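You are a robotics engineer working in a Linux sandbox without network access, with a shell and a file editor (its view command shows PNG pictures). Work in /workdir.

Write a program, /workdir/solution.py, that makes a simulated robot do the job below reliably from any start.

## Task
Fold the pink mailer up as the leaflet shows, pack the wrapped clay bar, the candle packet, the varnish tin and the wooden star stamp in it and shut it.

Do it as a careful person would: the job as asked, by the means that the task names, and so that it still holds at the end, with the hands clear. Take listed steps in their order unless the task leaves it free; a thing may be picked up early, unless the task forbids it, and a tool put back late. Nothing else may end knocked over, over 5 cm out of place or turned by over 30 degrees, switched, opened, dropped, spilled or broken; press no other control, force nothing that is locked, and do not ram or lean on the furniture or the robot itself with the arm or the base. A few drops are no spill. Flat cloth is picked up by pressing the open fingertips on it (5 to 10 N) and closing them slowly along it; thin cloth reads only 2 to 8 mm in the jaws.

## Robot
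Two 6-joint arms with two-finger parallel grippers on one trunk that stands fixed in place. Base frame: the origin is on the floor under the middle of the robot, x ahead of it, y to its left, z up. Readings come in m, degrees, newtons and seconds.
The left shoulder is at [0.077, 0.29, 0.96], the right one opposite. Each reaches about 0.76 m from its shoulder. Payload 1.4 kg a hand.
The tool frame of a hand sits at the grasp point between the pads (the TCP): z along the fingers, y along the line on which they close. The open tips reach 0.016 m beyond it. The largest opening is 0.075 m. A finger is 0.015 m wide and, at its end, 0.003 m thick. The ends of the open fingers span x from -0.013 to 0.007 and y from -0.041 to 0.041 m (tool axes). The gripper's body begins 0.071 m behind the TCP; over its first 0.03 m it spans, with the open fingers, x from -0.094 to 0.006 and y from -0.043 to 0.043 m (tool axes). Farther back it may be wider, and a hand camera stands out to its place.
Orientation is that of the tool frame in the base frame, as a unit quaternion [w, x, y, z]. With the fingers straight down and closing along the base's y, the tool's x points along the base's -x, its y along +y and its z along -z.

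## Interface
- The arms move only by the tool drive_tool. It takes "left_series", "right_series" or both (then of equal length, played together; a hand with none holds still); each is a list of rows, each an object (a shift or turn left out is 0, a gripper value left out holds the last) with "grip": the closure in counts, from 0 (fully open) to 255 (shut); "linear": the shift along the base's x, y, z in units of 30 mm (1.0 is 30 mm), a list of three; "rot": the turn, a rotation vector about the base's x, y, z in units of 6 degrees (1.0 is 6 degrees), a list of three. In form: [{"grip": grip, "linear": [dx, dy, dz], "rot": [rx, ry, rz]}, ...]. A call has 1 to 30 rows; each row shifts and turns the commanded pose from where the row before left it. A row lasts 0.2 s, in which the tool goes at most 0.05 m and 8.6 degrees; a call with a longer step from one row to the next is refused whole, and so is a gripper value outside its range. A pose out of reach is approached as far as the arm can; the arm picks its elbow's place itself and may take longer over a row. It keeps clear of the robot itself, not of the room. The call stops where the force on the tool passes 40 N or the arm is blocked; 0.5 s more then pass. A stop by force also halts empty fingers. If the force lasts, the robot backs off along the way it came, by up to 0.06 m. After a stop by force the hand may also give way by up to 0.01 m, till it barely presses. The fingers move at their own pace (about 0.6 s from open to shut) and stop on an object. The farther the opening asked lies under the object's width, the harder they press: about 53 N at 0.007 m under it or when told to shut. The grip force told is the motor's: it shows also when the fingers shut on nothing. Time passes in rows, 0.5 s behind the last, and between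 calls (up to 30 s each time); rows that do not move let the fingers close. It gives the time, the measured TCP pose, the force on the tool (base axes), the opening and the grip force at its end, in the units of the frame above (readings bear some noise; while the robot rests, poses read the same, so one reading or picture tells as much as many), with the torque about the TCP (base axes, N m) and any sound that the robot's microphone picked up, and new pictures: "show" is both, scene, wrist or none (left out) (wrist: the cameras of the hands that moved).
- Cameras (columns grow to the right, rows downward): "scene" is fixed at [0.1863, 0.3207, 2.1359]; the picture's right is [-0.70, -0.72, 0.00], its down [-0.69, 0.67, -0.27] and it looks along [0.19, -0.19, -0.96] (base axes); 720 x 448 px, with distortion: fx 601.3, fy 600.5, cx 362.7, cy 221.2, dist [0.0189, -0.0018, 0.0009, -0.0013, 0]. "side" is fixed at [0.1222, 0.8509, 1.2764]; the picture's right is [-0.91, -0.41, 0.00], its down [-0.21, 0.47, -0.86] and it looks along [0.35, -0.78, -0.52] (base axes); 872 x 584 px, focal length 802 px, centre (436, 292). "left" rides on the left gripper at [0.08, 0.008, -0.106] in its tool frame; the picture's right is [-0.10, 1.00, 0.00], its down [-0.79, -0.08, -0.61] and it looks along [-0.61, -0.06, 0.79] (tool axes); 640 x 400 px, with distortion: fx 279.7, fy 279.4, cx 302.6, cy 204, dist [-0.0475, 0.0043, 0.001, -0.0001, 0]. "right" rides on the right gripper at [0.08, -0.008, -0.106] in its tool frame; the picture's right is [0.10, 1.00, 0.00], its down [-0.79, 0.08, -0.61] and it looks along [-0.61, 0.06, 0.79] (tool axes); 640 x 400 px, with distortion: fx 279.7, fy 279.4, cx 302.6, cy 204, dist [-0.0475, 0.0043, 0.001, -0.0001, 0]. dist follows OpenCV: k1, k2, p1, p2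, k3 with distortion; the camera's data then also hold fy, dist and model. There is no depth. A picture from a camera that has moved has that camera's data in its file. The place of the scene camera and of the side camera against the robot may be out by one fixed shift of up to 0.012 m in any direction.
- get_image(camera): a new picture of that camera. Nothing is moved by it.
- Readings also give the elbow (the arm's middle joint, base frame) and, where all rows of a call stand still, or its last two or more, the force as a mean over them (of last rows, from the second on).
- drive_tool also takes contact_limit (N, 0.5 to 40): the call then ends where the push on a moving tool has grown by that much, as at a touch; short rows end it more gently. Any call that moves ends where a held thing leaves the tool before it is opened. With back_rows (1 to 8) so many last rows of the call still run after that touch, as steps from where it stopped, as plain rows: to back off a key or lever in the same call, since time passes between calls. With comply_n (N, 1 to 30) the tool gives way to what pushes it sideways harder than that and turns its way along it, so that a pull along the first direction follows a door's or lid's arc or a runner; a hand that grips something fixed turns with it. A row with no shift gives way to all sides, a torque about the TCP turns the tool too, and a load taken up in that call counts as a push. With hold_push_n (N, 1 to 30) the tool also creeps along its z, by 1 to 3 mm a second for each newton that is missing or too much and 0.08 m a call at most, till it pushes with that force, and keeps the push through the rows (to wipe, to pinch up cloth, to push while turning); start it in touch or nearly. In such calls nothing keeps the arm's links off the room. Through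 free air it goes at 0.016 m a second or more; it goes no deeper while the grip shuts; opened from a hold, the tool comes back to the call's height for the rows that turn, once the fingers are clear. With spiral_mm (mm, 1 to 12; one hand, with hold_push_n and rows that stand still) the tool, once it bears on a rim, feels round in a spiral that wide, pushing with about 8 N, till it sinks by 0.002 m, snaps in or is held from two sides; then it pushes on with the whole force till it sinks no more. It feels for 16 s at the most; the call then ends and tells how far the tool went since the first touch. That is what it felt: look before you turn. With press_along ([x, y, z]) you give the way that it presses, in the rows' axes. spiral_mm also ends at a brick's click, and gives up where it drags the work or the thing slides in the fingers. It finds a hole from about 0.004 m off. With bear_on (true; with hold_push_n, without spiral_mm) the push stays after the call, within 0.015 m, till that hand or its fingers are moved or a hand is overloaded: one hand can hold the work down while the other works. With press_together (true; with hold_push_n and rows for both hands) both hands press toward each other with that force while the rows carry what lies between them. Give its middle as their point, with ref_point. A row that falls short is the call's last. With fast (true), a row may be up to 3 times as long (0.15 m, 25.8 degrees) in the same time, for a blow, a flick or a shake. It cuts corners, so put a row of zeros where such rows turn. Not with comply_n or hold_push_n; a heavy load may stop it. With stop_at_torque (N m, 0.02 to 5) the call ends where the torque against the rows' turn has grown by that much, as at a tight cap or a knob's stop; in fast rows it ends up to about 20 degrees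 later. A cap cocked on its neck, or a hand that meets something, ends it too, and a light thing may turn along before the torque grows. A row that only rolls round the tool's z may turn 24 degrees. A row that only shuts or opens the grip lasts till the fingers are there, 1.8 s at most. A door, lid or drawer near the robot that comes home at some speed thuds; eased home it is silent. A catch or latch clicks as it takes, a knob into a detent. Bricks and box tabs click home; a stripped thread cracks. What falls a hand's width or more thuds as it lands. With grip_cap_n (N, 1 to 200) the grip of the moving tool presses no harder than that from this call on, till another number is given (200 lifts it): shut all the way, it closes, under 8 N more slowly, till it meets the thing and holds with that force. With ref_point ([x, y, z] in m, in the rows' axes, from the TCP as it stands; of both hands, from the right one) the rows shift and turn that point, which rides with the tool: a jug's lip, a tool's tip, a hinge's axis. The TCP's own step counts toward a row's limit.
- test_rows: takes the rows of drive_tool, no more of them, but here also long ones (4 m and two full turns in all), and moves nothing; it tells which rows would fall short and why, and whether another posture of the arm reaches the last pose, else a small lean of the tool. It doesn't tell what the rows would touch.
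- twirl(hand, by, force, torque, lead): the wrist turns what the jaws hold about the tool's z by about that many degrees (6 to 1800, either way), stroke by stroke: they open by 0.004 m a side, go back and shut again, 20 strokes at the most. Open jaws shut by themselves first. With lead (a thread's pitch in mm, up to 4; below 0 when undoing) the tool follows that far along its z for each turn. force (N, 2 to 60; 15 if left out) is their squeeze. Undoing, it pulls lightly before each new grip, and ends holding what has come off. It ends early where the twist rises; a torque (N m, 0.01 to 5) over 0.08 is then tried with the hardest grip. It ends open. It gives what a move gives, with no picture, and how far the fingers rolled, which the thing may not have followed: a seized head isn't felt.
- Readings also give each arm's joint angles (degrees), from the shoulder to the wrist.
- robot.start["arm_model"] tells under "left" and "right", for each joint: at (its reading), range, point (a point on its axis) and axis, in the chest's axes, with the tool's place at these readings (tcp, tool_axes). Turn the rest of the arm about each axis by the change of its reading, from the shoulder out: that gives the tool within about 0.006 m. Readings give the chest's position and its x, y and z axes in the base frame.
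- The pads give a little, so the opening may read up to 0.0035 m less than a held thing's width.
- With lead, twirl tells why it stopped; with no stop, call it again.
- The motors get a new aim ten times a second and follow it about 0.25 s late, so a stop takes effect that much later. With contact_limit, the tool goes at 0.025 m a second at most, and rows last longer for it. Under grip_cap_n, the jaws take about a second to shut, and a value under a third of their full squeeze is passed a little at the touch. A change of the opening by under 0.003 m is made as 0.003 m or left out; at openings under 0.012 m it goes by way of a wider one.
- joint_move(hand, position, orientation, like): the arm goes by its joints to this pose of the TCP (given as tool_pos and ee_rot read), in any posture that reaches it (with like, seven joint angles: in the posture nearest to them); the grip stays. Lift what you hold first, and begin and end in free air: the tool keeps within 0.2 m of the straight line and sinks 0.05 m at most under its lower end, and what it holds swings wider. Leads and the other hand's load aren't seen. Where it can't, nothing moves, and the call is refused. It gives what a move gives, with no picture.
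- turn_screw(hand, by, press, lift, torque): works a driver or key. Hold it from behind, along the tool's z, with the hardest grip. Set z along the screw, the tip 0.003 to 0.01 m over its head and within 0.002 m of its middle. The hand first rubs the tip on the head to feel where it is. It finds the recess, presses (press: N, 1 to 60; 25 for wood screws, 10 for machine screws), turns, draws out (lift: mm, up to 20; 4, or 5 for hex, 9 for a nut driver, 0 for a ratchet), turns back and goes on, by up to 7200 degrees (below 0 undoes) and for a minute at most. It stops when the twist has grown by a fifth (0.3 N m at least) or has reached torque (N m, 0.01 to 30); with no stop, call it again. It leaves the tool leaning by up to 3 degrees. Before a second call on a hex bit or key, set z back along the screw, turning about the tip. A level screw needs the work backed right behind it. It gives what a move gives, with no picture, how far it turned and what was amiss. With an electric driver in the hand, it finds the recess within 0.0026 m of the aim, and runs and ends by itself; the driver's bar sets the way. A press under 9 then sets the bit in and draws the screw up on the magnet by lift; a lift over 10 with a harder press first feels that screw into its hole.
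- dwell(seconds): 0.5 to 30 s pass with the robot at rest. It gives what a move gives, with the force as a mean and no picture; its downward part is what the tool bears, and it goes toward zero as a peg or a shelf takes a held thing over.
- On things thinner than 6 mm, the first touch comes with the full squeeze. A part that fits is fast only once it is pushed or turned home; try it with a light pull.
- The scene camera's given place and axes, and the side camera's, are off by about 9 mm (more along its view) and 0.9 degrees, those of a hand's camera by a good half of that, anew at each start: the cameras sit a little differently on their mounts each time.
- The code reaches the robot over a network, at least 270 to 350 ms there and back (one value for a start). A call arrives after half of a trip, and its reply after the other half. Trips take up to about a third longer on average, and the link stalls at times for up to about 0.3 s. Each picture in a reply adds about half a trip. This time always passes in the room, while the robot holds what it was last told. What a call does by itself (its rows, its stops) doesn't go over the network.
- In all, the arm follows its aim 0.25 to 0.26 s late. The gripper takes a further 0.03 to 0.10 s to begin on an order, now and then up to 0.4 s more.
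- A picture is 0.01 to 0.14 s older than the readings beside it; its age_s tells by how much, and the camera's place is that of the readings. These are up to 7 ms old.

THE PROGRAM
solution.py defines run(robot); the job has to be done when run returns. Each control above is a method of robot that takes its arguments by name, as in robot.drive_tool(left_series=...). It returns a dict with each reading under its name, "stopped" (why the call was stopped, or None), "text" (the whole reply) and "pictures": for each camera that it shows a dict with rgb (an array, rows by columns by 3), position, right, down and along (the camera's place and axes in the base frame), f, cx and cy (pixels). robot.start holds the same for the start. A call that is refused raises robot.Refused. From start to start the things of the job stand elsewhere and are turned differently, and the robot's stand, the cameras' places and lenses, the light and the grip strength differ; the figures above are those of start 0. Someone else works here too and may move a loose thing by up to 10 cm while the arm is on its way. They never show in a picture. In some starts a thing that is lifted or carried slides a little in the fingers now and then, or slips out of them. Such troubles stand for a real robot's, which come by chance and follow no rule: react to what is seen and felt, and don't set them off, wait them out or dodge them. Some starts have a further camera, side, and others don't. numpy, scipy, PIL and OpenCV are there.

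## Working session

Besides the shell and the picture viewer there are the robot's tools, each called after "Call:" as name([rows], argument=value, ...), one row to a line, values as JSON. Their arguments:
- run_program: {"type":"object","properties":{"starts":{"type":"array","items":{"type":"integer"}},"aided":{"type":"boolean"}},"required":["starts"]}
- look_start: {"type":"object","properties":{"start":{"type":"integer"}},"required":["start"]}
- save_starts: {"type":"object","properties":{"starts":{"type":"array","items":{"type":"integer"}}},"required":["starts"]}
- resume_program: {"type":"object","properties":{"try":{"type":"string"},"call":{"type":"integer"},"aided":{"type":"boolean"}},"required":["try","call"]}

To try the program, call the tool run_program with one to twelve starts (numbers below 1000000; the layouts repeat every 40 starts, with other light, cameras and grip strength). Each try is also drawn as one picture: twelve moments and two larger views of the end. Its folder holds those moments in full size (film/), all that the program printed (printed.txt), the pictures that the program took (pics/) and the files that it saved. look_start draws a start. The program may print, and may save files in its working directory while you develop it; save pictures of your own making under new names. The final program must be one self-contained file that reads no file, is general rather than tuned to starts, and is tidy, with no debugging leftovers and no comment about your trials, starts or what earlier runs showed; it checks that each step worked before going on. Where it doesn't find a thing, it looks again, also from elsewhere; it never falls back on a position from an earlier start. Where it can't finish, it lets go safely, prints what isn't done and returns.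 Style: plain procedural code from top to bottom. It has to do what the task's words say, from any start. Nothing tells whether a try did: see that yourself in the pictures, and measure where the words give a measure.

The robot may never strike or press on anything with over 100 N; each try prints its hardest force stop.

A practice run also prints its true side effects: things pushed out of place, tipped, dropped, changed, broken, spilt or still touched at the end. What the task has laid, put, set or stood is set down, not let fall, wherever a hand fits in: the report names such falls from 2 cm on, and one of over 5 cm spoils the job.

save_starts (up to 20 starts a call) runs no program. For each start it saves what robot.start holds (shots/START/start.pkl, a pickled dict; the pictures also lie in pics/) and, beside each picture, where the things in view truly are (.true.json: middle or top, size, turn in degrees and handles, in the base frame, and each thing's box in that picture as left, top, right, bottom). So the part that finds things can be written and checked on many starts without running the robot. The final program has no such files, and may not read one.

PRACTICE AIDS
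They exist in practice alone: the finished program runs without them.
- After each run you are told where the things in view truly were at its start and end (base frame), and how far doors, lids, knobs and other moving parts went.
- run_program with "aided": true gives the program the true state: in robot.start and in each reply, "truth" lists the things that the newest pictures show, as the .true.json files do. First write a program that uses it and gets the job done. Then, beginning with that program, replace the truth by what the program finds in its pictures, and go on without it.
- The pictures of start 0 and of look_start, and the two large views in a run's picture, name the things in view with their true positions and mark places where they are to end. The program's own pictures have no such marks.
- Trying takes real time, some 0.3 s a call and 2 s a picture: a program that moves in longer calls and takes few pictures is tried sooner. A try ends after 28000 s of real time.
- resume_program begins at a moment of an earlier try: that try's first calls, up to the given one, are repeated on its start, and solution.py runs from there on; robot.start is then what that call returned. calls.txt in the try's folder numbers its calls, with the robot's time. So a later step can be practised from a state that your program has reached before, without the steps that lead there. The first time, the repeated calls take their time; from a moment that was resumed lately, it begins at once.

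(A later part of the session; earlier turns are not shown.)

```bash
cd /workdir && cat src/a_shape.py src/b_things.py src/c_survey.py
```

```text
# ---------------------------------------------------------------- the mailer's shape

def both_halves(half):
    return np.vstack([half, np.array(half)[::-1] * [-1, 1]])


# Each panel as it lies flat: the panel that it hangs on, how far out their crease is and which way, its outline.
PANELS = {
    "floor": (None, 0.0, (0, 0), both_halves([(93.3, -56.5), (93.3, 56.5)])),
    "front": ("floor", 56.5, (0, -1), both_halves([(7, -107.5), (10.5, -115.2), (91, -115.2), (91, -56.5)])),
    "back": ("floor", 56.5, (0, 1), both_halves([(91, 56.5), (91, 115.5)])),
    "lid": ("back", 115.5, (0, 1), both_halves([(82, 115.5), (82, 225)])),
    "tuck": ("lid", 225.0, (0, 1), both_halves([(78.5, 225), (78.5, 254), (76.5, 262.5), (72, 269.8), (65, 275.2), (56, 277.4)]))}
EAR = np.array([(90, 58.7), (139.5, 58.7), (143.3, 63), (143.3, 97.5), (117.8, 111.4), (90, 113.3)])
SIDE_PANELS = {
    "front ear": ("front", 90.0, (EAR * [1, -1])[::-1]),
    "back ear": ("back", 90.0, EAR),
    "wall": ("floor", 93.3, [(93.3, -57.9), (152.3, -57.9), (152.3, 57.9), (93.3, 57.9)]),
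    "top": ("{} wall", 152.3, [(152.3, -54.3), (159.1, -54.3), (159.1, 54.3), (152.3, 54.3)]),
    "inner": ("{} top", 159.1, [(159.1, -54), (217, -50.8), (217, -41), (219.7, -38.5), (219.7, -20.5), (217, -18),
                                (217, 18), (219.7, 20.5), (219.7, 38.5), (217, 41), (217, 50.8), (159.1, 54)]),
    "wing": ("lid", 82.0, [(82, 117), (86, 117), (98.7, 122.6), (109.5, 131.2), (117.5, 140.2), (124.3, 149.3),
                           (133, 164), (133, 200.7), (82, 218)])}
PANELS.update({f"{side} {name}": (parent.format(side), crease, (-SIDE[side], 0),
                                  (np.array(outline) * [-SIDE[side], 1])[::-SIDE[side]])
               for side in HANDS for name, (parent, crease, outline) in SIDE_PANELS.items()})


def placed(box, points):
    """From the mailer's frame to the robot's; box is its x, y and turn."""
    return np.asarray(points, float) @ about_z(box[2]).T + [box[0], box[1], TABLE]


def panel_poses(box, folds):
    """For each panel, the turn and shift that take its flat outline to where it is."""
    poses = {None: (about_z(box[2]), placed(box, [0, 0, CARD / 2]))}
    for name, (parent, crease, outward, _) in PANELS.items():
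        out = np.array([*outward, 0.0])
        fold = turn(folds.get(name, 0.0) * np.array([out[1], -out[0], 0.0]))
        axes, shift = poses[parent]
        poses[name] = (axes @ fold, shift + axes @ (out - fold @ out) * crease)
    return poses


def flat(points):
    return np.c_[points, np.zeros(len(points))]


def speckle(outline, gap=14.0):
    """Points all over a panel."""
    xs, ys = (np.arange(low + gap / 2, high, gap) for low, high in zip(outline.min(0), outline.max(0)))
    inside = [(x, y) for x in xs for y in ys if cv2.pointPolygonTest(outline.astype(np.float32), (x, y), False) > 0]
    rim = [np.linspace(a, b, int(np.linalg.norm(b - a) / gap) + 2)[1:] for a, b in zip(outline, np.roll(outline, -1, 0))]
    return flat(np.vstack(rim + inside))


SPECKLES = {name: speckle(panel[3]) for name, panel in PANELS.items()}


def mailer_points(box, folds):
    poses = panel_poses(box, folds)
    return np.vstack([SPECKLES[name] @ poses[name][0].T + poses[name][1] for name in PANELS])


# ---------------------------------------------------------------- the things that go in it

# Length, width, the heights between which it is coloured, that colour, and whether it has a white label.
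ITEMS = {"clay bar": (62, 40, 1, 18, (0.72, -0.7), True),
         "candle packet": (60, 30, 1, 18, (-0.68, -0.73), True),
         "varnish tin": (39, 39, 12, 19, (-0.72, 0.7), False),
         "star stamp": (34, 34, 1, 18, (0.55, -0.83), False)}


def item_outline(name):
    half = np.array(ITEMS[name][:2]) / 2
    if name == "varnish tin":
        return half * [about_z(angle)[:2, 0] for angle in range(0, 360, 20)]
    return half * [(1, 1), (1, -1), (-1, -1), (-1, 1)]


SPECKLES.update({name: speckle(item_outline(name)) + 16 * UP for name in ITEMS})


# ---------------------------------------------------------------- getting about without touching anything

def beads(start, end, first, last, count):
    """A row of balls, each as place and radius."""
    start, end = np.r_[start, first], np.r_[end, last]
    return start + np.arange(count)[:, None] / (count - 1) * (end - start)


# In the tool's axes, from the fingertips: the gripper with its camera, and one finger at the middle.
GRIPPER = np.vstack([beads((-44, 0, -182), (-44, 0, -120), 32, 32, 3), beads((-5, 0, -150), (80, 0, -126), 9, 18, 4)]
                    + [beads((x, -30, -102), (x, 30, -102), 17, 17, 3) for x in (-80, -44, -8)])
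FINGER = np.vstack([beads((0, 2, -5), (-4, 10, -72), 5, 12, 6), beads((-22, 4, -30), (-84, 9, -76), 6, 11, 5)])
MARGINS = np.array([22.0, 25.0, 15.0, 12.0])      # to the things, the other arm, the table and the robot's body


def balls(arm, q, width):
    """The arm as balls: upper arm, forearm, wrist, gripper and fingers."""
    cal = arm["cal"]
    place, axes, p, lines = chain(arm, q + cal[:6] + sag(arm, q))
    bend = p[2] + 72 * turn(-42 * lines[2]) @ unit(p[3] - p[2])
    out = np.sign(lines[4] @ (p[4] - p[5])) * lines[4]
    hand = np.vstack([GRIPPER, FINGER + [0, width / 2, 0, 0], FINGER * [1, -1, 1, 1] - [0, width / 2, 0, 0]])
    hand[:, :3] = place + (hand[:, :3] + TIP) @ axes.T
    whole = np.vstack([beads(p[1], p[2], 42, 42, 6), beads(bend, p[3], 40, 34, 7), beads(p[3], p[4] - 40 * out, 34, 34, 3),
                       beads(p[4] + 10 * out, p[4] + 28 * out, 36, 36, 2), hand])
    whole[:, :3] = (whole[:, :3] - BASE_PIVOT) @ turn(cal[6:9]).T + BASE_PIVOT + cal[9:12]
    return whole


def surroundings(hand, apart_from=None):
    """What a hand has to keep clear of: points on the things, and the other arm as it is and as it is told to be."""
    points = [S["fixtures"]] + [placed(item, SPECKLES[name]) for name, item in S["items"].items() if name != apart_from]
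    if S["box"] is not None:
        points.append(mailer_points(S["box"], S["folds"]))
    arm = S[other(hand)]
    return cKDTree(np.vstack(points)), np.vstack([balls(arm, q, arm["width"]) for q in (arm["q"], arm["aim"])])


def clearances(arm, q, width, around):
    things, rival = around
    own = balls(arm, q, width)[4:]
    centre, radius = own[:, :3], own[:, 3]
    body = np.minimum(np.maximum(centre[:, 0] - 170, centre[:, 2] - 925), np.maximum(centre[:, 0] - 80, np.abs(centre[:, 1]) - 120))
    return np.array([(things.query(centre, distance_upper_bound=120)[0] - radius).min(),
                     (cdist(centre, rival[:, :3]) - radius[:, None] - rival[:, 3]).min(),
                     (centre[:, 2] - radius).min() - TABLE, (body - radius)[2:].min()])


def joint_steps(arm, stations, step, swing):
    """Joint angles from station to station, no further apart than that for the fingertips."""
    rows = []
    for a, b in zip(stations, stations[1:]):
        poses = [chain(arm, a + (b - a) * k)[:2] for k in (0, 0.5, 1)]
        count = 2 * max(max(np.linalg.norm(u[0] - v[0]) / step, np.linalg.norm(turn_of(u[1] @ v[1].T)) / swing)
                        for u, v in zip(poses, poses[1:]))
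        rows += list(np.linspace(a, b, int(max(count, np.abs(b - a).max() / swing / 1.5)) + 2)[1:])
    return rows


def find_route(hand, goal, width):
    """Stations between the arm's joint angles and the goal's that keep it clear, and by how much they fail to."""
    arm, around = S[hand], surroundings(hand)
    ends = [(q, chain(arm, q)[0], np.minimum(clearances(arm, q, width, around), MARGINS)) for q in (arm["q"], goal)]
    low, high = (arm["limits"] + [[4, -4], [4, -4], [16, -16], [4, -4], [4, -4], [4, -4]]).T

    def fault(vias):
        total = 0.0
        for q in joint_steps(arm, [arm["q"], *vias, goal], 30, 12)[:-1]:
            need = np.min([MARGINS] + [gaps - 4 + 0.2 * np.linalg.norm(chain(arm, q)[0] - place) for _, place, gaps in ends], 0)
            total += np.maximum(need - clearances(arm, q, width, around), 0).sum()
        return total

    def drawn_back(q, back, up):
        place, axes = chain(arm, q)[:2]
        return np.clip(solve(arm, place - back * axes[:, 2] + up * UP, axes, q)[0], low, high)
    best, chance = (fault([]), []), np.random.default_rng(0)
    shifts = [(60, 40), (0, 90), (110, 0), (60, 120)]
    for attempt in range(200):
        if best[0] < 3:
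            break
        if attempt < len(shifts):
            vias = [drawn_back(q, *shifts[attempt]) for q in (arm["q"], goal)]
            vias.insert(1, np.mean(vias, 0))
        else:
            vias = np.array(best[1] or np.linspace(arm["q"], goal, 5)[1:-1])
            nudge = chance.normal(size=6) * chance.choice([5, 12, 25])
            vias = list(np.clip(vias + np.outer(chance.random(3) < 0.6, nudge), low, high))
        best = min(best, (fault(vias), vias), key=lambda route: route[0])
    return best[1], best[0]


def travel(hand, way, show=None):
    """Take a hand to a waypoint through free air."""
    arm = S[hand]
    goal, room = joints_for(arm, way["tip"], way["axes"])
    width = arm["width"] if way["width"] is None else way["width"]
    vias, fault = find_route(hand, goal, max(width, arm["width"])) if room >= 0 else ([], np.inf)
    insist(fault <= 40, "there is no clear way for the " + hand + " arm")
    rows = joint_steps(arm, [arm["q"], *vias, goal], 45, 8) + [goal] * (2 if show else 1)
    send({hand: [aim_for(arm, q, np.zeros(6), width) for q in rows]}, show)


def is_free(hand, way, around, margin=8.0):
    """Whether the arm reaches a waypoint with room to spare, and without touching anything there."""
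    q, room = joints_for(S[hand], way["tip"], way["axes"])
    return room > 5 and (clearances(S[hand], q, way["width"], around) > [margin, 15, -4, 6]).all()


def back_off():
    """Let go of the card, and take both hands out of it."""
    S["holder"] = None
    for hand in HANDS:
        for back, up in ((45, 75), (0, 100), (80, 20)):
            try:
                if clearances(S[hand], S[hand]["q"], S[hand]["width"], surroundings(hand))[[0, 2]].min() < 40:
                    tip, axes = tip_meant(hand)
                    drive(hand, to(), rest=1)
                    drive(hand, to(width=np.clip(opening(hand) + 12, 30, OPEN)), rest=2, grip_cap_n=200)
                    drive(hand, to(tip - back * axes[:, 2] + up * UP), step=15)
                anchor(hand)
                break
            except Setback as trouble:
                print("Backing off:", trouble)


# ---------------------------------------------------------------- the table and what is on it

GRID = 5.0


def chart(views, test):
    """The share of the pictures in which each place on the table passes a test."""
    votes = sum(from_above(view, np.dstack([test(view), np.ones_like(view["hidden"])]) * (view["hidden"] == 0)[..., None], GRID, 0)[0]
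                for view in views)
    return votes[..., 0] / np.maximum(votes[..., 1], 0.5), votes[..., 1] > 0.5


def cells(points):
    """Column and row in a chart."""
    return np.round((np.asarray(points)[..., 1::-1] + [800, 50]) / GRID).astype(np.int32)


def places(mask):
    return np.argwhere(mask) * GRID - [50, 800]


def footprint(box, margin, folds=None):
    mask = draw(panel_poses(box, folds or {}), (int(1050 / GRID), int(1600 / GRID)), cells)
    return cv2.distanceTransform(1 - mask, cv2.DIST_L2, 5) * GRID <= margin


def find_table(views, box):
    """Note the table's near edge, and how much bare table there is about each place."""
    share, seen = chart(views, is_table)
    blank = footprint(box, 12)
    middle = slice(*cells([[0, box[1] - 450], [0, box[1] + 450]])[:, 0].clip(0))
    counted = (seen & ~blank)[:, middle]
    rows = (share[:, middle] * counted).sum(1) / np.maximum(counted.sum(1), 20)
    near = max(range(*cells([[130, 0], [placed(box, [0, 55, 0])[0] - 40, 0]])[:, 1]), key=lambda i: rows[i:i + 10].mean() ** 3 - rows[i - 4:i].mean() ** 3)
    S["edge"] = near * GRID - 50
    bare = cv2.medianBlur(((share > 0.45) | blank).astype(np.uint8), 5)
    for item in S["items"].values():
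        cv2.circle(bare, cells(item).tolist(), int(60 / GRID), 1, -1)
    bare[:near] = 0
    S["bare"] = cv2.distanceTransform(bare, cv2.DIST_L2, 5) * GRID


def find_leaflet(view, box):
    """Note where the leaflet stands, by the lowest of its pink drawings; False where they are not seen."""
    pink = (chart([view], is_pink)[0] > 0.6) & ~footprint(box, 12)
    points = places(cv2.morphologyEx(pink.astype(np.uint8), cv2.MORPH_OPEN, np.ones((3, 3))))
    points = points[(points[:, 0] > box[0] + 100) & (np.abs(points[:, 1] - box[1]) < 500)]
    if len(points) < 150:
        return False
    cream = np.log(view["grey"]) - 2 * view["tint"][..., 1]
    lines, feet = np.mgrid[-4:5:8, -180:181:10, 0:1].reshape(3, 2, -1).transpose(1, 2, 0), []
    for angle in range(-20, 21):
        depth, across = (points @ about_z(angle)[:2, :2]).T
        across = across[depth < depth.min() + 70]
        feet += [(*about_z(angle)[:2, :2] @ [depth.min() - gap, (across.min() + across.max()) / 2], angle) for gap in range(6, 36, 4)]
    S["leaflet"] = np.array(max(feet, key=lambda foot: np.diff(sample(cream, project(view, placed(foot, lines))), axis=0).clip(-0.3, 0.3).sum()))
    S["fixtures"] = placed(S["leaflet"], [(0.45 * way, y, 0.89 * way) for way in range(0, 321, 20) for y in range(-220, 221, 20)])
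    return True


COMPASS = np.array([about_z(angle)[:2, 0] for angle in range(0, 360, 15)])


def on_level(view, pixel, height):
    """The point at a height over the table that a pixel shows."""
    ideal = cv2.undistortPoints(np.array([[(pixel - view["centre"]) / view["focus"]]], float), np.eye(3), view["lens"])[0, 0]
    place, sight = view["pose"][0], view["pose"][1] @ np.r_[ideal, 1]
    return place + sight * (TABLE + height - place[2]) / min(sight[2], -1e-3)


def hulls_of(mask):
    joined = cv2.morphologyEx(mask.astype(np.uint8), cv2.MORPH_CLOSE, np.ones((5, 5)))
    hulls = [cv2.convexHull(contour)[:, 0] for contour in cv2.findContours(joined, cv2.RETR_EXTERNAL, cv2.CHAIN_APPROX_SIMPLE)[0]]
    return [hull for hull in hulls if cv2.contourArea(hull) > 50]


def find_item(view, name, near, within, floor=0.0):
    """The pose of a thing that the picture shows whole, no further than that from a place; or None."""
    tint, labelled = np.array(ITEMS[name][4]), ITEMS[name][5]
    strength = view["tint"] @ tint * (view["grey"] > 22)
    strength *= strength > 0.85 * np.linalg.norm(view["tint"], axis=2)
    patches = [(hull, coloured) for coloured in (strength > 0.12, strength > 0.24) for hull in hulls_of(coloured)]
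    shape, best = np.vstack([flat(item_outline(name)) + (floor + z) * UP for z in ITEMS[name][2:4]]), (np.inf, None)
    for hull, coloured in patches:
        middle = on_level(view, (hull.min(0) + hull.max(0)) / 2, floor + 12)
        if np.linalg.norm(middle[:2] - near[:2]) > within or middle[0] < 120:
            continue
        expected = cv2.contourArea(cv2.convexHull(project(view, placed([*middle[:2], 0], shape)).astype(np.float32)))
        filled = coloured[cv2.fillConvexPoly(np.zeros_like(view["hidden"]), hull, 1) > 0].mean()
        if not 0.5 < cv2.contourArea(hull) / expected < 1.8 or (filled > 0.9 if labelled else filled < 0.7):
            continue
        spans = (hull @ COMPASS.T).max(0) + 0.3
        pixel = np.linalg.norm(middle - view["pose"][0]) / view["focus"][0]

        def errors(x):
            return np.r_[(project(view, placed(x, shape)) @ COMPASS.T).max(0) + x[3] - spans, 2 * x[3], 0.003 * x[2]]
        start = min(([*middle[:2], angle, 0] for angle in range(-90, 90, 15)), key=lambda x: np.square(errors(x)).sum())
        x = fit(errors, start, 4, 1.0, 2)[0]
        misfit = np.sqrt(np.mean(errors(x) ** 2)) / (0.7 + 1.0 / pixel)
        if misfit < 1:
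            best = min(best, (misfit + np.linalg.norm(x[:2] - near[:2]) / 500, x[:3]), key=lambda found: found[0])
    return best[1]


# ---------------------------------------------------------------- looking about

# For the left hand: heading off the arm's own, pitch, roll, and the camera's distance from what it looks at.
SURVEY = [(95, -22, -12, 300), (55, 8, 10, 240), (15, 28, -20, 210), (-10, 15, 22, 200),
          (-30, 40, 0, 200), (-65, 20, 20, 210), (-100, -15, 12, 260)]
OVERVIEWS = [(-15, 5, 0, 330), (-40, 0, 0, 360), (15, -5, 0, 360)]


def stand_aside(*hands):
    for hand in hands:
        travel(hand, to(np.array([260.0, 470.0 * SIDE[hand], 980.0]), attitude(-10 * SIDE[hand], 15)))


def viewpoint(hand, target, heading, pitch, roll, distance):
    """A waypoint from which the hand's camera sees the target, or None."""
    arm, around = S[hand], surroundings(hand)
    axes = attitude(bearing(target - arm["point"][0]) + heading * SIDE[hand], pitch, roll * SIDE[hand])
    tip = target - distance * axes @ arm["mount"][1][:, 2] - axes @ (arm["mount"][0] - TIP)
    tip[2] = max(tip[2], TABLE + 55)
    tip[0] += max(0, 260 - (tip + axes @ (arm["mount"][0] - TIP))[0])
    for inward in (0, 40, 80):
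        way = to(tip + inward * unit(np.r_[arm["point"][0][:2] - tip[:2], 0]), axes, OPEN, free=True)
        if is_free(hand, way, around, 20):
            return way
    return None


def glance(hand, way):
    """Move a hand and take its camera's picture there."""
    drive(hand, way, rest=2, show="wrist")
    learn_friction(hand)
    return view_of(hand, S["reply"]["pictures"][hand]) if hand in S["reply"]["pictures"] else look(hand)


def overviews(hand, target):
    """Pictures of a place from a hand's camera, one after the other, each from elsewhere."""
    for stance in OVERVIEWS:
        way = viewpoint(hand, target, *stance)
        if way is not None:
            yield glance(hand, way)


def fixed_views():
    return [look(name) for name in S["cameras"]]


def blank_in(view):
    """The flat blank's pose by one picture alone, or None."""
    seen = fit_mailer([view], search_mailer(view, {}, np.array([400.0, 0.0, 0.0]), range(-180, 180, 5)), {}, (30, 20, 12, 8, 5))
    return seen and seen[0]


def find_blank():
    """A first rough idea of where the blank lies and the leaflet stands."""
    views = (look(name) for name in ("scene", "side") if name in S["robot"].start["pictures"])
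    for view in chained(views, *(overviews(hand, np.array([450.0, 0.0, TABLE])) for hand in HANDS)):
        S["box"] = blank_in(view)
        if S["box"] is not None:
            return find_leaflet(view, S["box"])
    raise Setback("the mailer is not in sight")


def survey():
    """Look at the flat blank from many sides, to learn its pose and the errors of the arms and cameras."""
    sightings, views, box = [], [], S["box"]
    before = blank_in(look("scene"))
    for hand in HANDS:
        own = []
        for stance in SURVEY:
            way = viewpoint(hand, placed(box, [0, 40, 0]), *stance)
            if way is None:
                continue
            own.append(glance(hand, way))
            known = sum(view["name"] == hand for view, _, _ in S["sightings"] + sightings)
            spread = np.array([2, 2, 2, 6, 6, 6]) if known > 1 else np.array([5, 5, 5, 20, 20, 20])
            seen = fit_camera(own[-1], box, (30, 20, 12, 6, 3, 3), spread)
            if seen is None and not known:
                guess = search_mailer(own[-1], {}, box, range(-15, 20, 5))
                seen = fit_camera(own[-1], guess, (30, 20, 12, 6, 3, 3), spread)
                box = guess if seen else box
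            if seen:
                sightings.append((own[-1], seen[1], None))
                box = calibrate(sightings, box)
        pixels = find_fingertips(hand, own) if own else None
        if pixels is not None:
            S["fingertips"][hand] = (own[0], pixels)
        stand_aside(hand)
        insist(sum(view["name"] == hand for view, _, _ in S["sightings"] + sightings) > 2, "the " + hand + " camera does not find the blank")
        views += own
    S["box"] = box = calibrate(sightings, box)
    after = blank_in(look("scene"))
    insist(before is None or after is None or np.linalg.norm(after[:2] - before[:2]) < 4, "the blank has been moved")
    S["sightings"] += [(view, met, box) for view, met, _ in sightings]
    for view in views:
        view["pose"] = camera_pose(S[view["name"]], view["q"])
    for name in set(S["robot"].start["pictures"]) - set(HANDS):
        view = look(name)
        rough = blank_in(view)
        if rough is not None:
            view["pose"] = (view["pose"][0] + np.r_[box[:2] - rough[:2], 0], view["pose"][1])
        seen = fit_camera(view, box, (20, 12, 6, 3, 3), np.array([1.0, 1.0, 1.0, 15, 15, 15]))
        if seen:
            S["cameras"][name] = seen[0]
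    note('survey', sightings)
    return fixed_views() + views


def inspect(hand, *doubtful):
    """Find the mailer's pose and folds anew, with a free hand's camera and the fixed ones.

    The doubtful creases may stand at any angle; the others are near where they were."""
    for view in overviews(hand, placed(S["box"], [0, 30, 40])):
        views = fixed_views() + [view]
        box = search_mailer(views[0], S["folds"], S["box"], range(-30, 35, 5))
        if disagreement(views, S["box"], S["folds"]) < disagreement(views, box, S["folds"]) + 1000:
            box = S["box"]
        seen = fit_mailer(views, box, S["folds"], (20, 12))
        folds = try_creases(views, (seen or [box])[0], S["folds"], doubtful)
        seen = fit_mailer(views, (seen or [box])[0], folds)
        seen = note('inspect', views, doubtful, seen)
        if seen:
            S["box"], S["folds"] = seen
            return views
    raise Setback("the mailer is not as it was left")
```

```bash
cd /workdir && cat src/b_see.py
```

```text
# ---------------------------------------------------------------- cameras

def view_of(name, picture):
    """A picture with its lens, and the best known place and axes of its camera."""
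    view = dict(name=name, rgb=picture["rgb"].astype(np.float32), lens=np.array(picture.get("dist", [0.0] * 5)),
                focus=np.array([picture["f"], picture.get("fy", picture["f"])]),
                centre=np.array([picture["cx"], picture["cy"]]))
    if name in HANDS:
        view["q"] = read_joints(name)
        view["pose"] = camera_pose(S[name], view["q"])
    else:
        view["pose"] = S["cameras"].get(name) or (
            np.array(picture["position"]) * 1000, square_up(np.c_[picture["right"], picture["down"], picture["along"]]))
    view["hidden"] = hidden_by_arms(view)
    smooth = cv2.GaussianBlur(view["rgb"], (0, 0), 0.7) + 3
    smooth *= table_colour(view, smooth) ** -1 * 128
    red, green, blue = np.moveaxis(smooth, 2, 0)
    view.update(pink=red - green, grey=smooth.mean(2), tint=np.log(np.dstack([red, blue]) / green[..., None]))
    clear = (view["grey"] > 60) & (view["tint"][..., 0] < 0.13) & (view["hidden"] == 0)
    view["pinkness"] = is_pink(view).astype(np.float32) - clear     # 0 on what may hide the mailer
    return view


def hidden_by_arms(view):
    mask = np.zeros(view["rgb"].shape[:2], np.uint8)
    for hand in HANDS:
        for *centre, radius in balls(S[hand], read_joints(hand), S["reply"][hand + "_width"] * 1000) if hand != view["name"] else []:
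            ahead = (centre - view["pose"][0]) @ view["pose"][1]
            if ahead[2] > max(40, 0.5 * np.hypot(*ahead[:2])):
                cv2.circle(mask, project(view, centre).astype(int).tolist(), int((radius + 12) * view["focus"][0] / ahead[2]), 1, -1)
    return mask


def table_colour(view, rgb):
    """The usual colour of the bare table in a picture; all colours are taken relative to it."""
    spots = np.mgrid[300:640:8, -520:520:8, TABLE:TABLE + 1].reshape(3, -1).T
    pixels = project(view, spots)[None]
    colours = sample(rgb, pixels)[0][sample(view["hidden"], pixels, 1)[0] == 0]
    colours = colours[(colours.min(1) > 45) & (colours[:, 0] < 1.3 * colours[:, 1])]
    return np.median(colours, 0) if len(colours) > 30 else np.full(3, 128, np.float32)


def look(name):
    return view_of(name, call("get_image", camera=name)["pictures"][name])


def project(view, points, pose=None):
    place, axes = pose or view["pose"]
    c = (np.asarray(points, float) - place) @ axes
    depth = np.maximum(c[..., 2], 1.0)
    x, y = c[..., 0] / depth, c[..., 1] / depth
    k1, k2, p1, p2 = view["lens"][:4]
    r = np.minimum(x * x + y * y, 4.0)
    k = 1 + k1 * r + k2 * r * r
    return np.stack([x * k + 2 * p1 * x * y + p2 * (r + 2 * x * x),
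                     y * k + p1 * (r + 2 * y * y) + 2 * p2 * x * y], -1) * view["focus"] + view["centre"]


def sample(image, pixels, outside=0.0):
    pixels = np.asarray(pixels, np.float32)
    return cv2.remap(image, pixels[..., 0], pixels[..., 1], cv2.INTER_LINEAR, borderValue=(outside,) * 3)


def fit(errors, x, rounds=3, soft=1.0, plain=0):
    """Least squares that ignores outliers, except among the last `plain` errors; gives x and its covariance."""
    x = np.array(x, float)
    for _ in range(rounds):
        now = errors(x)
        slopes = np.array([errors(x + 0.01 * e) - now for e in np.eye(len(x))]).T / 0.01
        step = np.zeros(len(x))
        for widen in (4, 2, 1, 1):
            weight = 1 / np.sqrt(1 + ((now + slopes @ step) / soft / widen) ** 2)
            weight[len(now) - plain:] = 1
            weighted = slopes * weight[:, None]
            normal = weighted.T @ weighted + 1e-9 * np.eye(len(x))
            step = -np.linalg.solve(normal, weighted.T @ (now * weight))
        x += step
    return x, np.linalg.inv(normal)


# ---------------------------------------------------------------- the mailer in a picture

def along_edges(corners, gap=4.0):
    """Points along the longer sides of a polygon, and the side's direction at each."""
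    points, ways = [], []
    for a, b in zip(corners, np.roll(corners, -1, 0)):
        length = np.linalg.norm(b - a)
        if length >= 7:
            count, way = max(1, int((length - 3) / gap)), (b - a) / length
            points += [a + way * (1.5 + (i + 0.5) * (length - 3) / count) for i in range(count)]
            ways += [way] * count
    return flat(points), flat(ways)


RIMS = {name: along_edges(panel[3]) for name, panel in PANELS.items()}


def rims(poses, eye):
    """Points along the edges of all panels, on the faces that are turned to the eye, and the edges' directions."""
    points, ways = [], []
    for name, (rim, way) in RIMS.items():
        axes, shift = poses[name]
        face = np.clip(8 * axes[:, 2] @ unit(eye - shift - axes @ rim[0]), -1, 1) * CARD / 2
        points.append((rim + face * UP) @ axes.T + shift)
        ways.append(way @ axes.T)
    return np.vstack(points), np.vstack(ways)


def draw(poses, shape, to_pixels):
    """The mailer's silhouette."""
    mask = np.zeros(shape, np.uint8)
    for name, panel in PANELS.items():
        corners = to_pixels(flat(panel[3]) @ poses[name][0].T + poses[name][1]).clip(-4000, 4000)
        cv2.fillPoly(mask, [np.round(corners * 8).astype(np.int32)], 1, shift=3)
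    return mask


def silhouette(view, poses, pose=None):
    return draw(poses, view["grey"].shape, lambda points: project(view, points, pose))


def meet_edges(view, poses, pose, reach):
    """For the points of the rims that lie on the silhouette: the nearest step from pink to not pink across it."""
    points, ways = rims(poses, pose[0])
    pixels = project(view, points, pose)
    way = project(view, points + ways, pose) - pixels
    across = np.c_[way[:, 1], -way[:, 0]] / (np.linalg.norm(way, axis=1)[:, None] + 1e-9)
    ahead = (points - pose[0]) @ pose[1]
    slack = 1.5 + 1.5 * view["focus"][0] / np.maximum(ahead[:, 2], 50)
    cover = sample(silhouette(view, poses, pose), pixels + np.array([-1, 1])[:, None, None] * slack[:, None] * across).astype(int)
    index = np.nonzero((cover[0] != cover[1]) & (np.hypot(ahead[:, 0], ahead[:, 1]) < 1.6 * ahead[:, 2]))[0]
    if len(index) == 0:
        return index, pixels[index], across[index]
    pixels, across = pixels[index], (across * (cover[0] - cover[1])[:, None])[index]
    offsets = np.arange(-reach - 4, reach + 4.01, 0.5)
    line = pixels[:, None] + offsets[None, :, None] * across[:, None]
    pink, grey = sample(view["pink"], line), sample(view["grey"], line)
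    drop = pink[:, 6:-10] - pink[:, 10:-6]
    clean = (pink[:, 2:-14] > 18) & (pink[:, 14:-2] < 0.45 * pink[:, 2:-14]) & (grey[:, 16:] > 0.42 * grey[:, :-16])
    offsets = offsets[8:-8]
    score = np.where(clean, drop, 0) * (1 - 0.3 * np.abs(offsets) / reach)
    best, rows = np.clip(score.argmax(1), 1, len(offsets) - 2), np.arange(len(index))
    a, b, c = drop[rows, best - 1], drop[rows, best], drop[rows, best + 1]
    found = pixels + (offsets[best] + 0.5 * np.clip(0.5 * (a - c) / np.minimum(a - 2 * b + c, -1e-3), -1, 1))[:, None] * across
    good = (score[rows, best] > 7) & ((found > 4) & (found < np.array(view["pink"].shape[::-1]) - 5)).all(1)
    good &= sample(view["hidden"], found[None])[0] == 0
    return index[good], found[good], across[good]


def misses(view, points, met, pose=None):
    index, found, across = met
    return ((project(view, points[index], pose) - found) * across).sum(1)


def fit_camera(view, box, reaches, spread):
    """Turn and shift a camera till the flat blank fits its picture; gives the pose and the edges met, or None."""
    poses, (place, axes), x = panel_poses(box, {}), view["pose"], np.zeros(6)
    points = rims(poses, place)[0]
    for reach in reaches:
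        met = meet_edges(view, poses, (place + x[3:], turn(x[:3]) @ axes), reach)
        if len(met[0]) < 30:
            return None

        def errors(x):
            return np.r_[misses(view, points, met, (place + x[3:], turn(x[:3]) @ axes)), x / spread * reach / 2]
        x = fit(errors, x, 1, max(0.4, reach / 6), 6)[0]
    close = np.abs(errors(x)[:-6]) < 1
    if close.sum() < max(60, 0.7 * len(close)):
        return None
    return (place + x[3:], turn(x[:3]) @ axes), tuple(part[close] for part in met)


def pixel_size(view, box):
    return np.linalg.norm(placed(box, [0, 0, 30]) - view["pose"][0]) / view["focus"][0]


def fit_mailer(views, box, folds, reaches=(20, 13, 8, 5, 3.5)):
    """Move the mailer and its bent creases till its outline fits the pictures; gives both, or None."""
    guess = np.r_[box, list(folds.values())]
    x, spread = guess, np.r_[40, 40, 20, np.full(len(folds), 8.0)]
    sizes = [pixel_size(view, box) for view in views]
    for reach in reaches:
        poses = panel_poses(x[:3], dict(zip(folds, x[3:])))
        met = [meet_edges(view, poses, view["pose"], max(2, round(reach / size))) for view, size in zip(views, sizes)]
        if sum(len(edges[0]) for edges in met) < 40:
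            return None

        def errors(x):
            poses = panel_poses(x[:3], dict(zip(folds, x[3:])))
            return np.concatenate([misses(view, rims(poses, view["pose"][0])[0], edges) * size / (0.8 + 0.25 * size)
                                   for view, edges, size in zip(views, met, sizes)] + [4 * (x - guess) / spread])
        x = fit(errors, x, 1, max(0.8, reach / 6), len(x))[0]
    return (x[:3], dict(zip(folds, x[3:]))) if (np.abs(errors(x)[:-len(x)]) < 2).mean() > 0.6 else None


def from_above(view, image, gap, height, outside=0.0):
    """The table as a map: rows run along x and columns along y."""
    xs, ys = np.arange(-50, 1000, gap), np.arange(-800, 800, gap)
    grid = np.stack(np.meshgrid(xs, ys, [TABLE + height], indexing="ij"), -1)[:, :, 0]
    return sample(image.astype(np.float32), project(view, grid), outside), xs, ys


def is_pink(view):
    red, blue = np.moveaxis(view["tint"], 2, 0)
    return (red > 0.17) & (blue > -0.15 - 0.1 * red) & (blue < 0.75 * red) & (view["grey"] > 35)


def is_table(view):
    return (np.abs(view["tint"]).max(2) < 0.085) & (view["grey"] > 70) & (view["grey"] < 175)


def search_mailer(view, folds, near, turns, gap=6.0):
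    """The pose in which the mailer best covers what is pink, among those turned so far from a given one."""
    chart, xs, ys = from_above(view, view["pinkness"], gap, 0)
    half, eye, best = int(330 / gap), view["pose"][0], (-np.inf, None)
    chart = cv2.copyMakeBorder(chart, half, half, half, half, cv2.BORDER_CONSTANT)

    def shadow(points):
        cast = eye + (points - eye) * (eye[2] - TABLE) / np.maximum(eye[2] - points[:, 2:], 20)
        return (cast[:, :2] - near[:2])[:, ::-1] / gap + half
    for angle in near[2] + np.array(turns):
        shape = draw(panel_poses([*near[:2], angle], folds), (2 * half + 1,) * 2, shadow).astype(np.float32)
        match = cv2.matchTemplate(chart, shape - 0.3 * cv2.dilate(shape, np.ones((7, 7))), cv2.TM_CCORR)
        i, j = np.unravel_index(match.argmax(), match.shape)
        best = max(best, (match[i, j], (xs[i], ys[j], wrap(angle))))
    return np.array(best[1], float)


def disagreement(views, box, folds):
    """The area of table that the mailer would cover in this state, less the pink that it would."""
    poses = panel_poses(box, folds)
    return -np.mean([view["pinkness"][silhouette(view, poses) > 0].sum() * pixel_size(view, box) ** 2 for view in views])


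def try_creases(views, box, folds, names):
    """Try each of these creases at all its angles, and keep what fits clearly better than the one expected."""
    for name in names:
        expected = folds.get(name, 0.0)
        angle = min([expected, *range(-66 if name == "lid" else -6, 130, 6)],
                    key=lambda a: disagreement(views, box, {**folds, name: a}) + 3 * abs(a - expected))
        folds = {**folds, name: angle}
    return folds


# ---------------------------------------------------------------- calibration

FINGER_CORNERS = np.array([[6.3, -39.0, 15.8], [6.3, 39.0, 15.8]])


def find_fingertip(grey, guess):
    """The peak of the dark finger near a pixel."""
    left, top = int(guess[0]) - 40, int(guess[1]) - 45
    patch = cv2.resize(grey[top:top + 95, left:left + 80], None, fx=4, fy=4)
    dark, light = np.percentile(patch, 6), np.percentile(patch, 65)
    count, labels, stats, _ = cv2.connectedComponentsWithStats((patch < (dark + light) / 2).astype(np.uint8))
    if count < 2 or light < 1.5 * dark:
        return None
    finger = 1 + np.argmax(stats[1:, cv2.CC_STAT_AREA])
    peak = stats[finger, cv2.CC_STAT_TOP]
    columns = np.nonzero(labels[peak + 4:peak + 12] == finger)[1]
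    if peak < 2 or not 3 < len(columns) / 32 < 12:
        return None
    return np.array([left + (columns.mean() + 0.5) / 4 - 0.5, top + (peak + 1) / 4 - 0.5])


def mounted(arm, cal):
    return arm["mount"][0] + cal[15:18], turn(cal[12:15]) @ arm["mount"][1]


def find_fingertips(hand, views):
    """The open fingertips' pixels; the brightest of several pictures has a clean background."""
    grey = np.max([view["grey"] for view in views], 0)
    tips = [find_fingertip(grey, guess) for guess in project(views[0], FINGER_CORNERS, S[hand]["mount"])]
    return None if tips[0] is None or tips[1] is None else np.array(tips)


def calibrate(sightings, box):
    """Fit both arms' errors and the flat blank's pose to the edges that the hands' cameras met.

    Sightings from before the blank was last moved count with the pose that it had then."""
    rim = rims(panel_poses((0, 0, 0), {}), [0, 0, 1e5])[0] - TABLE * UP

    def errors(x):
        parts, cals = [], dict(zip(HANDS, (x[:18], x[18:36])))
        for view, met, then in S["sightings"] + sightings:
            pose = camera_pose(S[view["name"]], view["q"], cals[view["name"]])
            parts.append(misses(view, placed(x[36:] if then is None else then, rim), met, pose) * np.sqrt(12 / len(met[0])))
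        for hand, (view, pixels) in S["fingertips"].items():
            parts.append((project(view, FINGER_CORNERS, mounted(S[hand], cals[hand])) - pixels).ravel() / 0.4)
        return np.concatenate(parts + [x[:18] / CAL_SPREAD, x[18:36] / CAL_SPREAD])
    x = fit(errors, np.r_[S["left"]["cal"], S["right"]["cal"], box], 2, 2.0, 36 + 4 * len(S["fingertips"]))[0]
    S["left"]["cal"], S["right"]["cal"] = x[:18], x[18:36]
    return x[36:]
```

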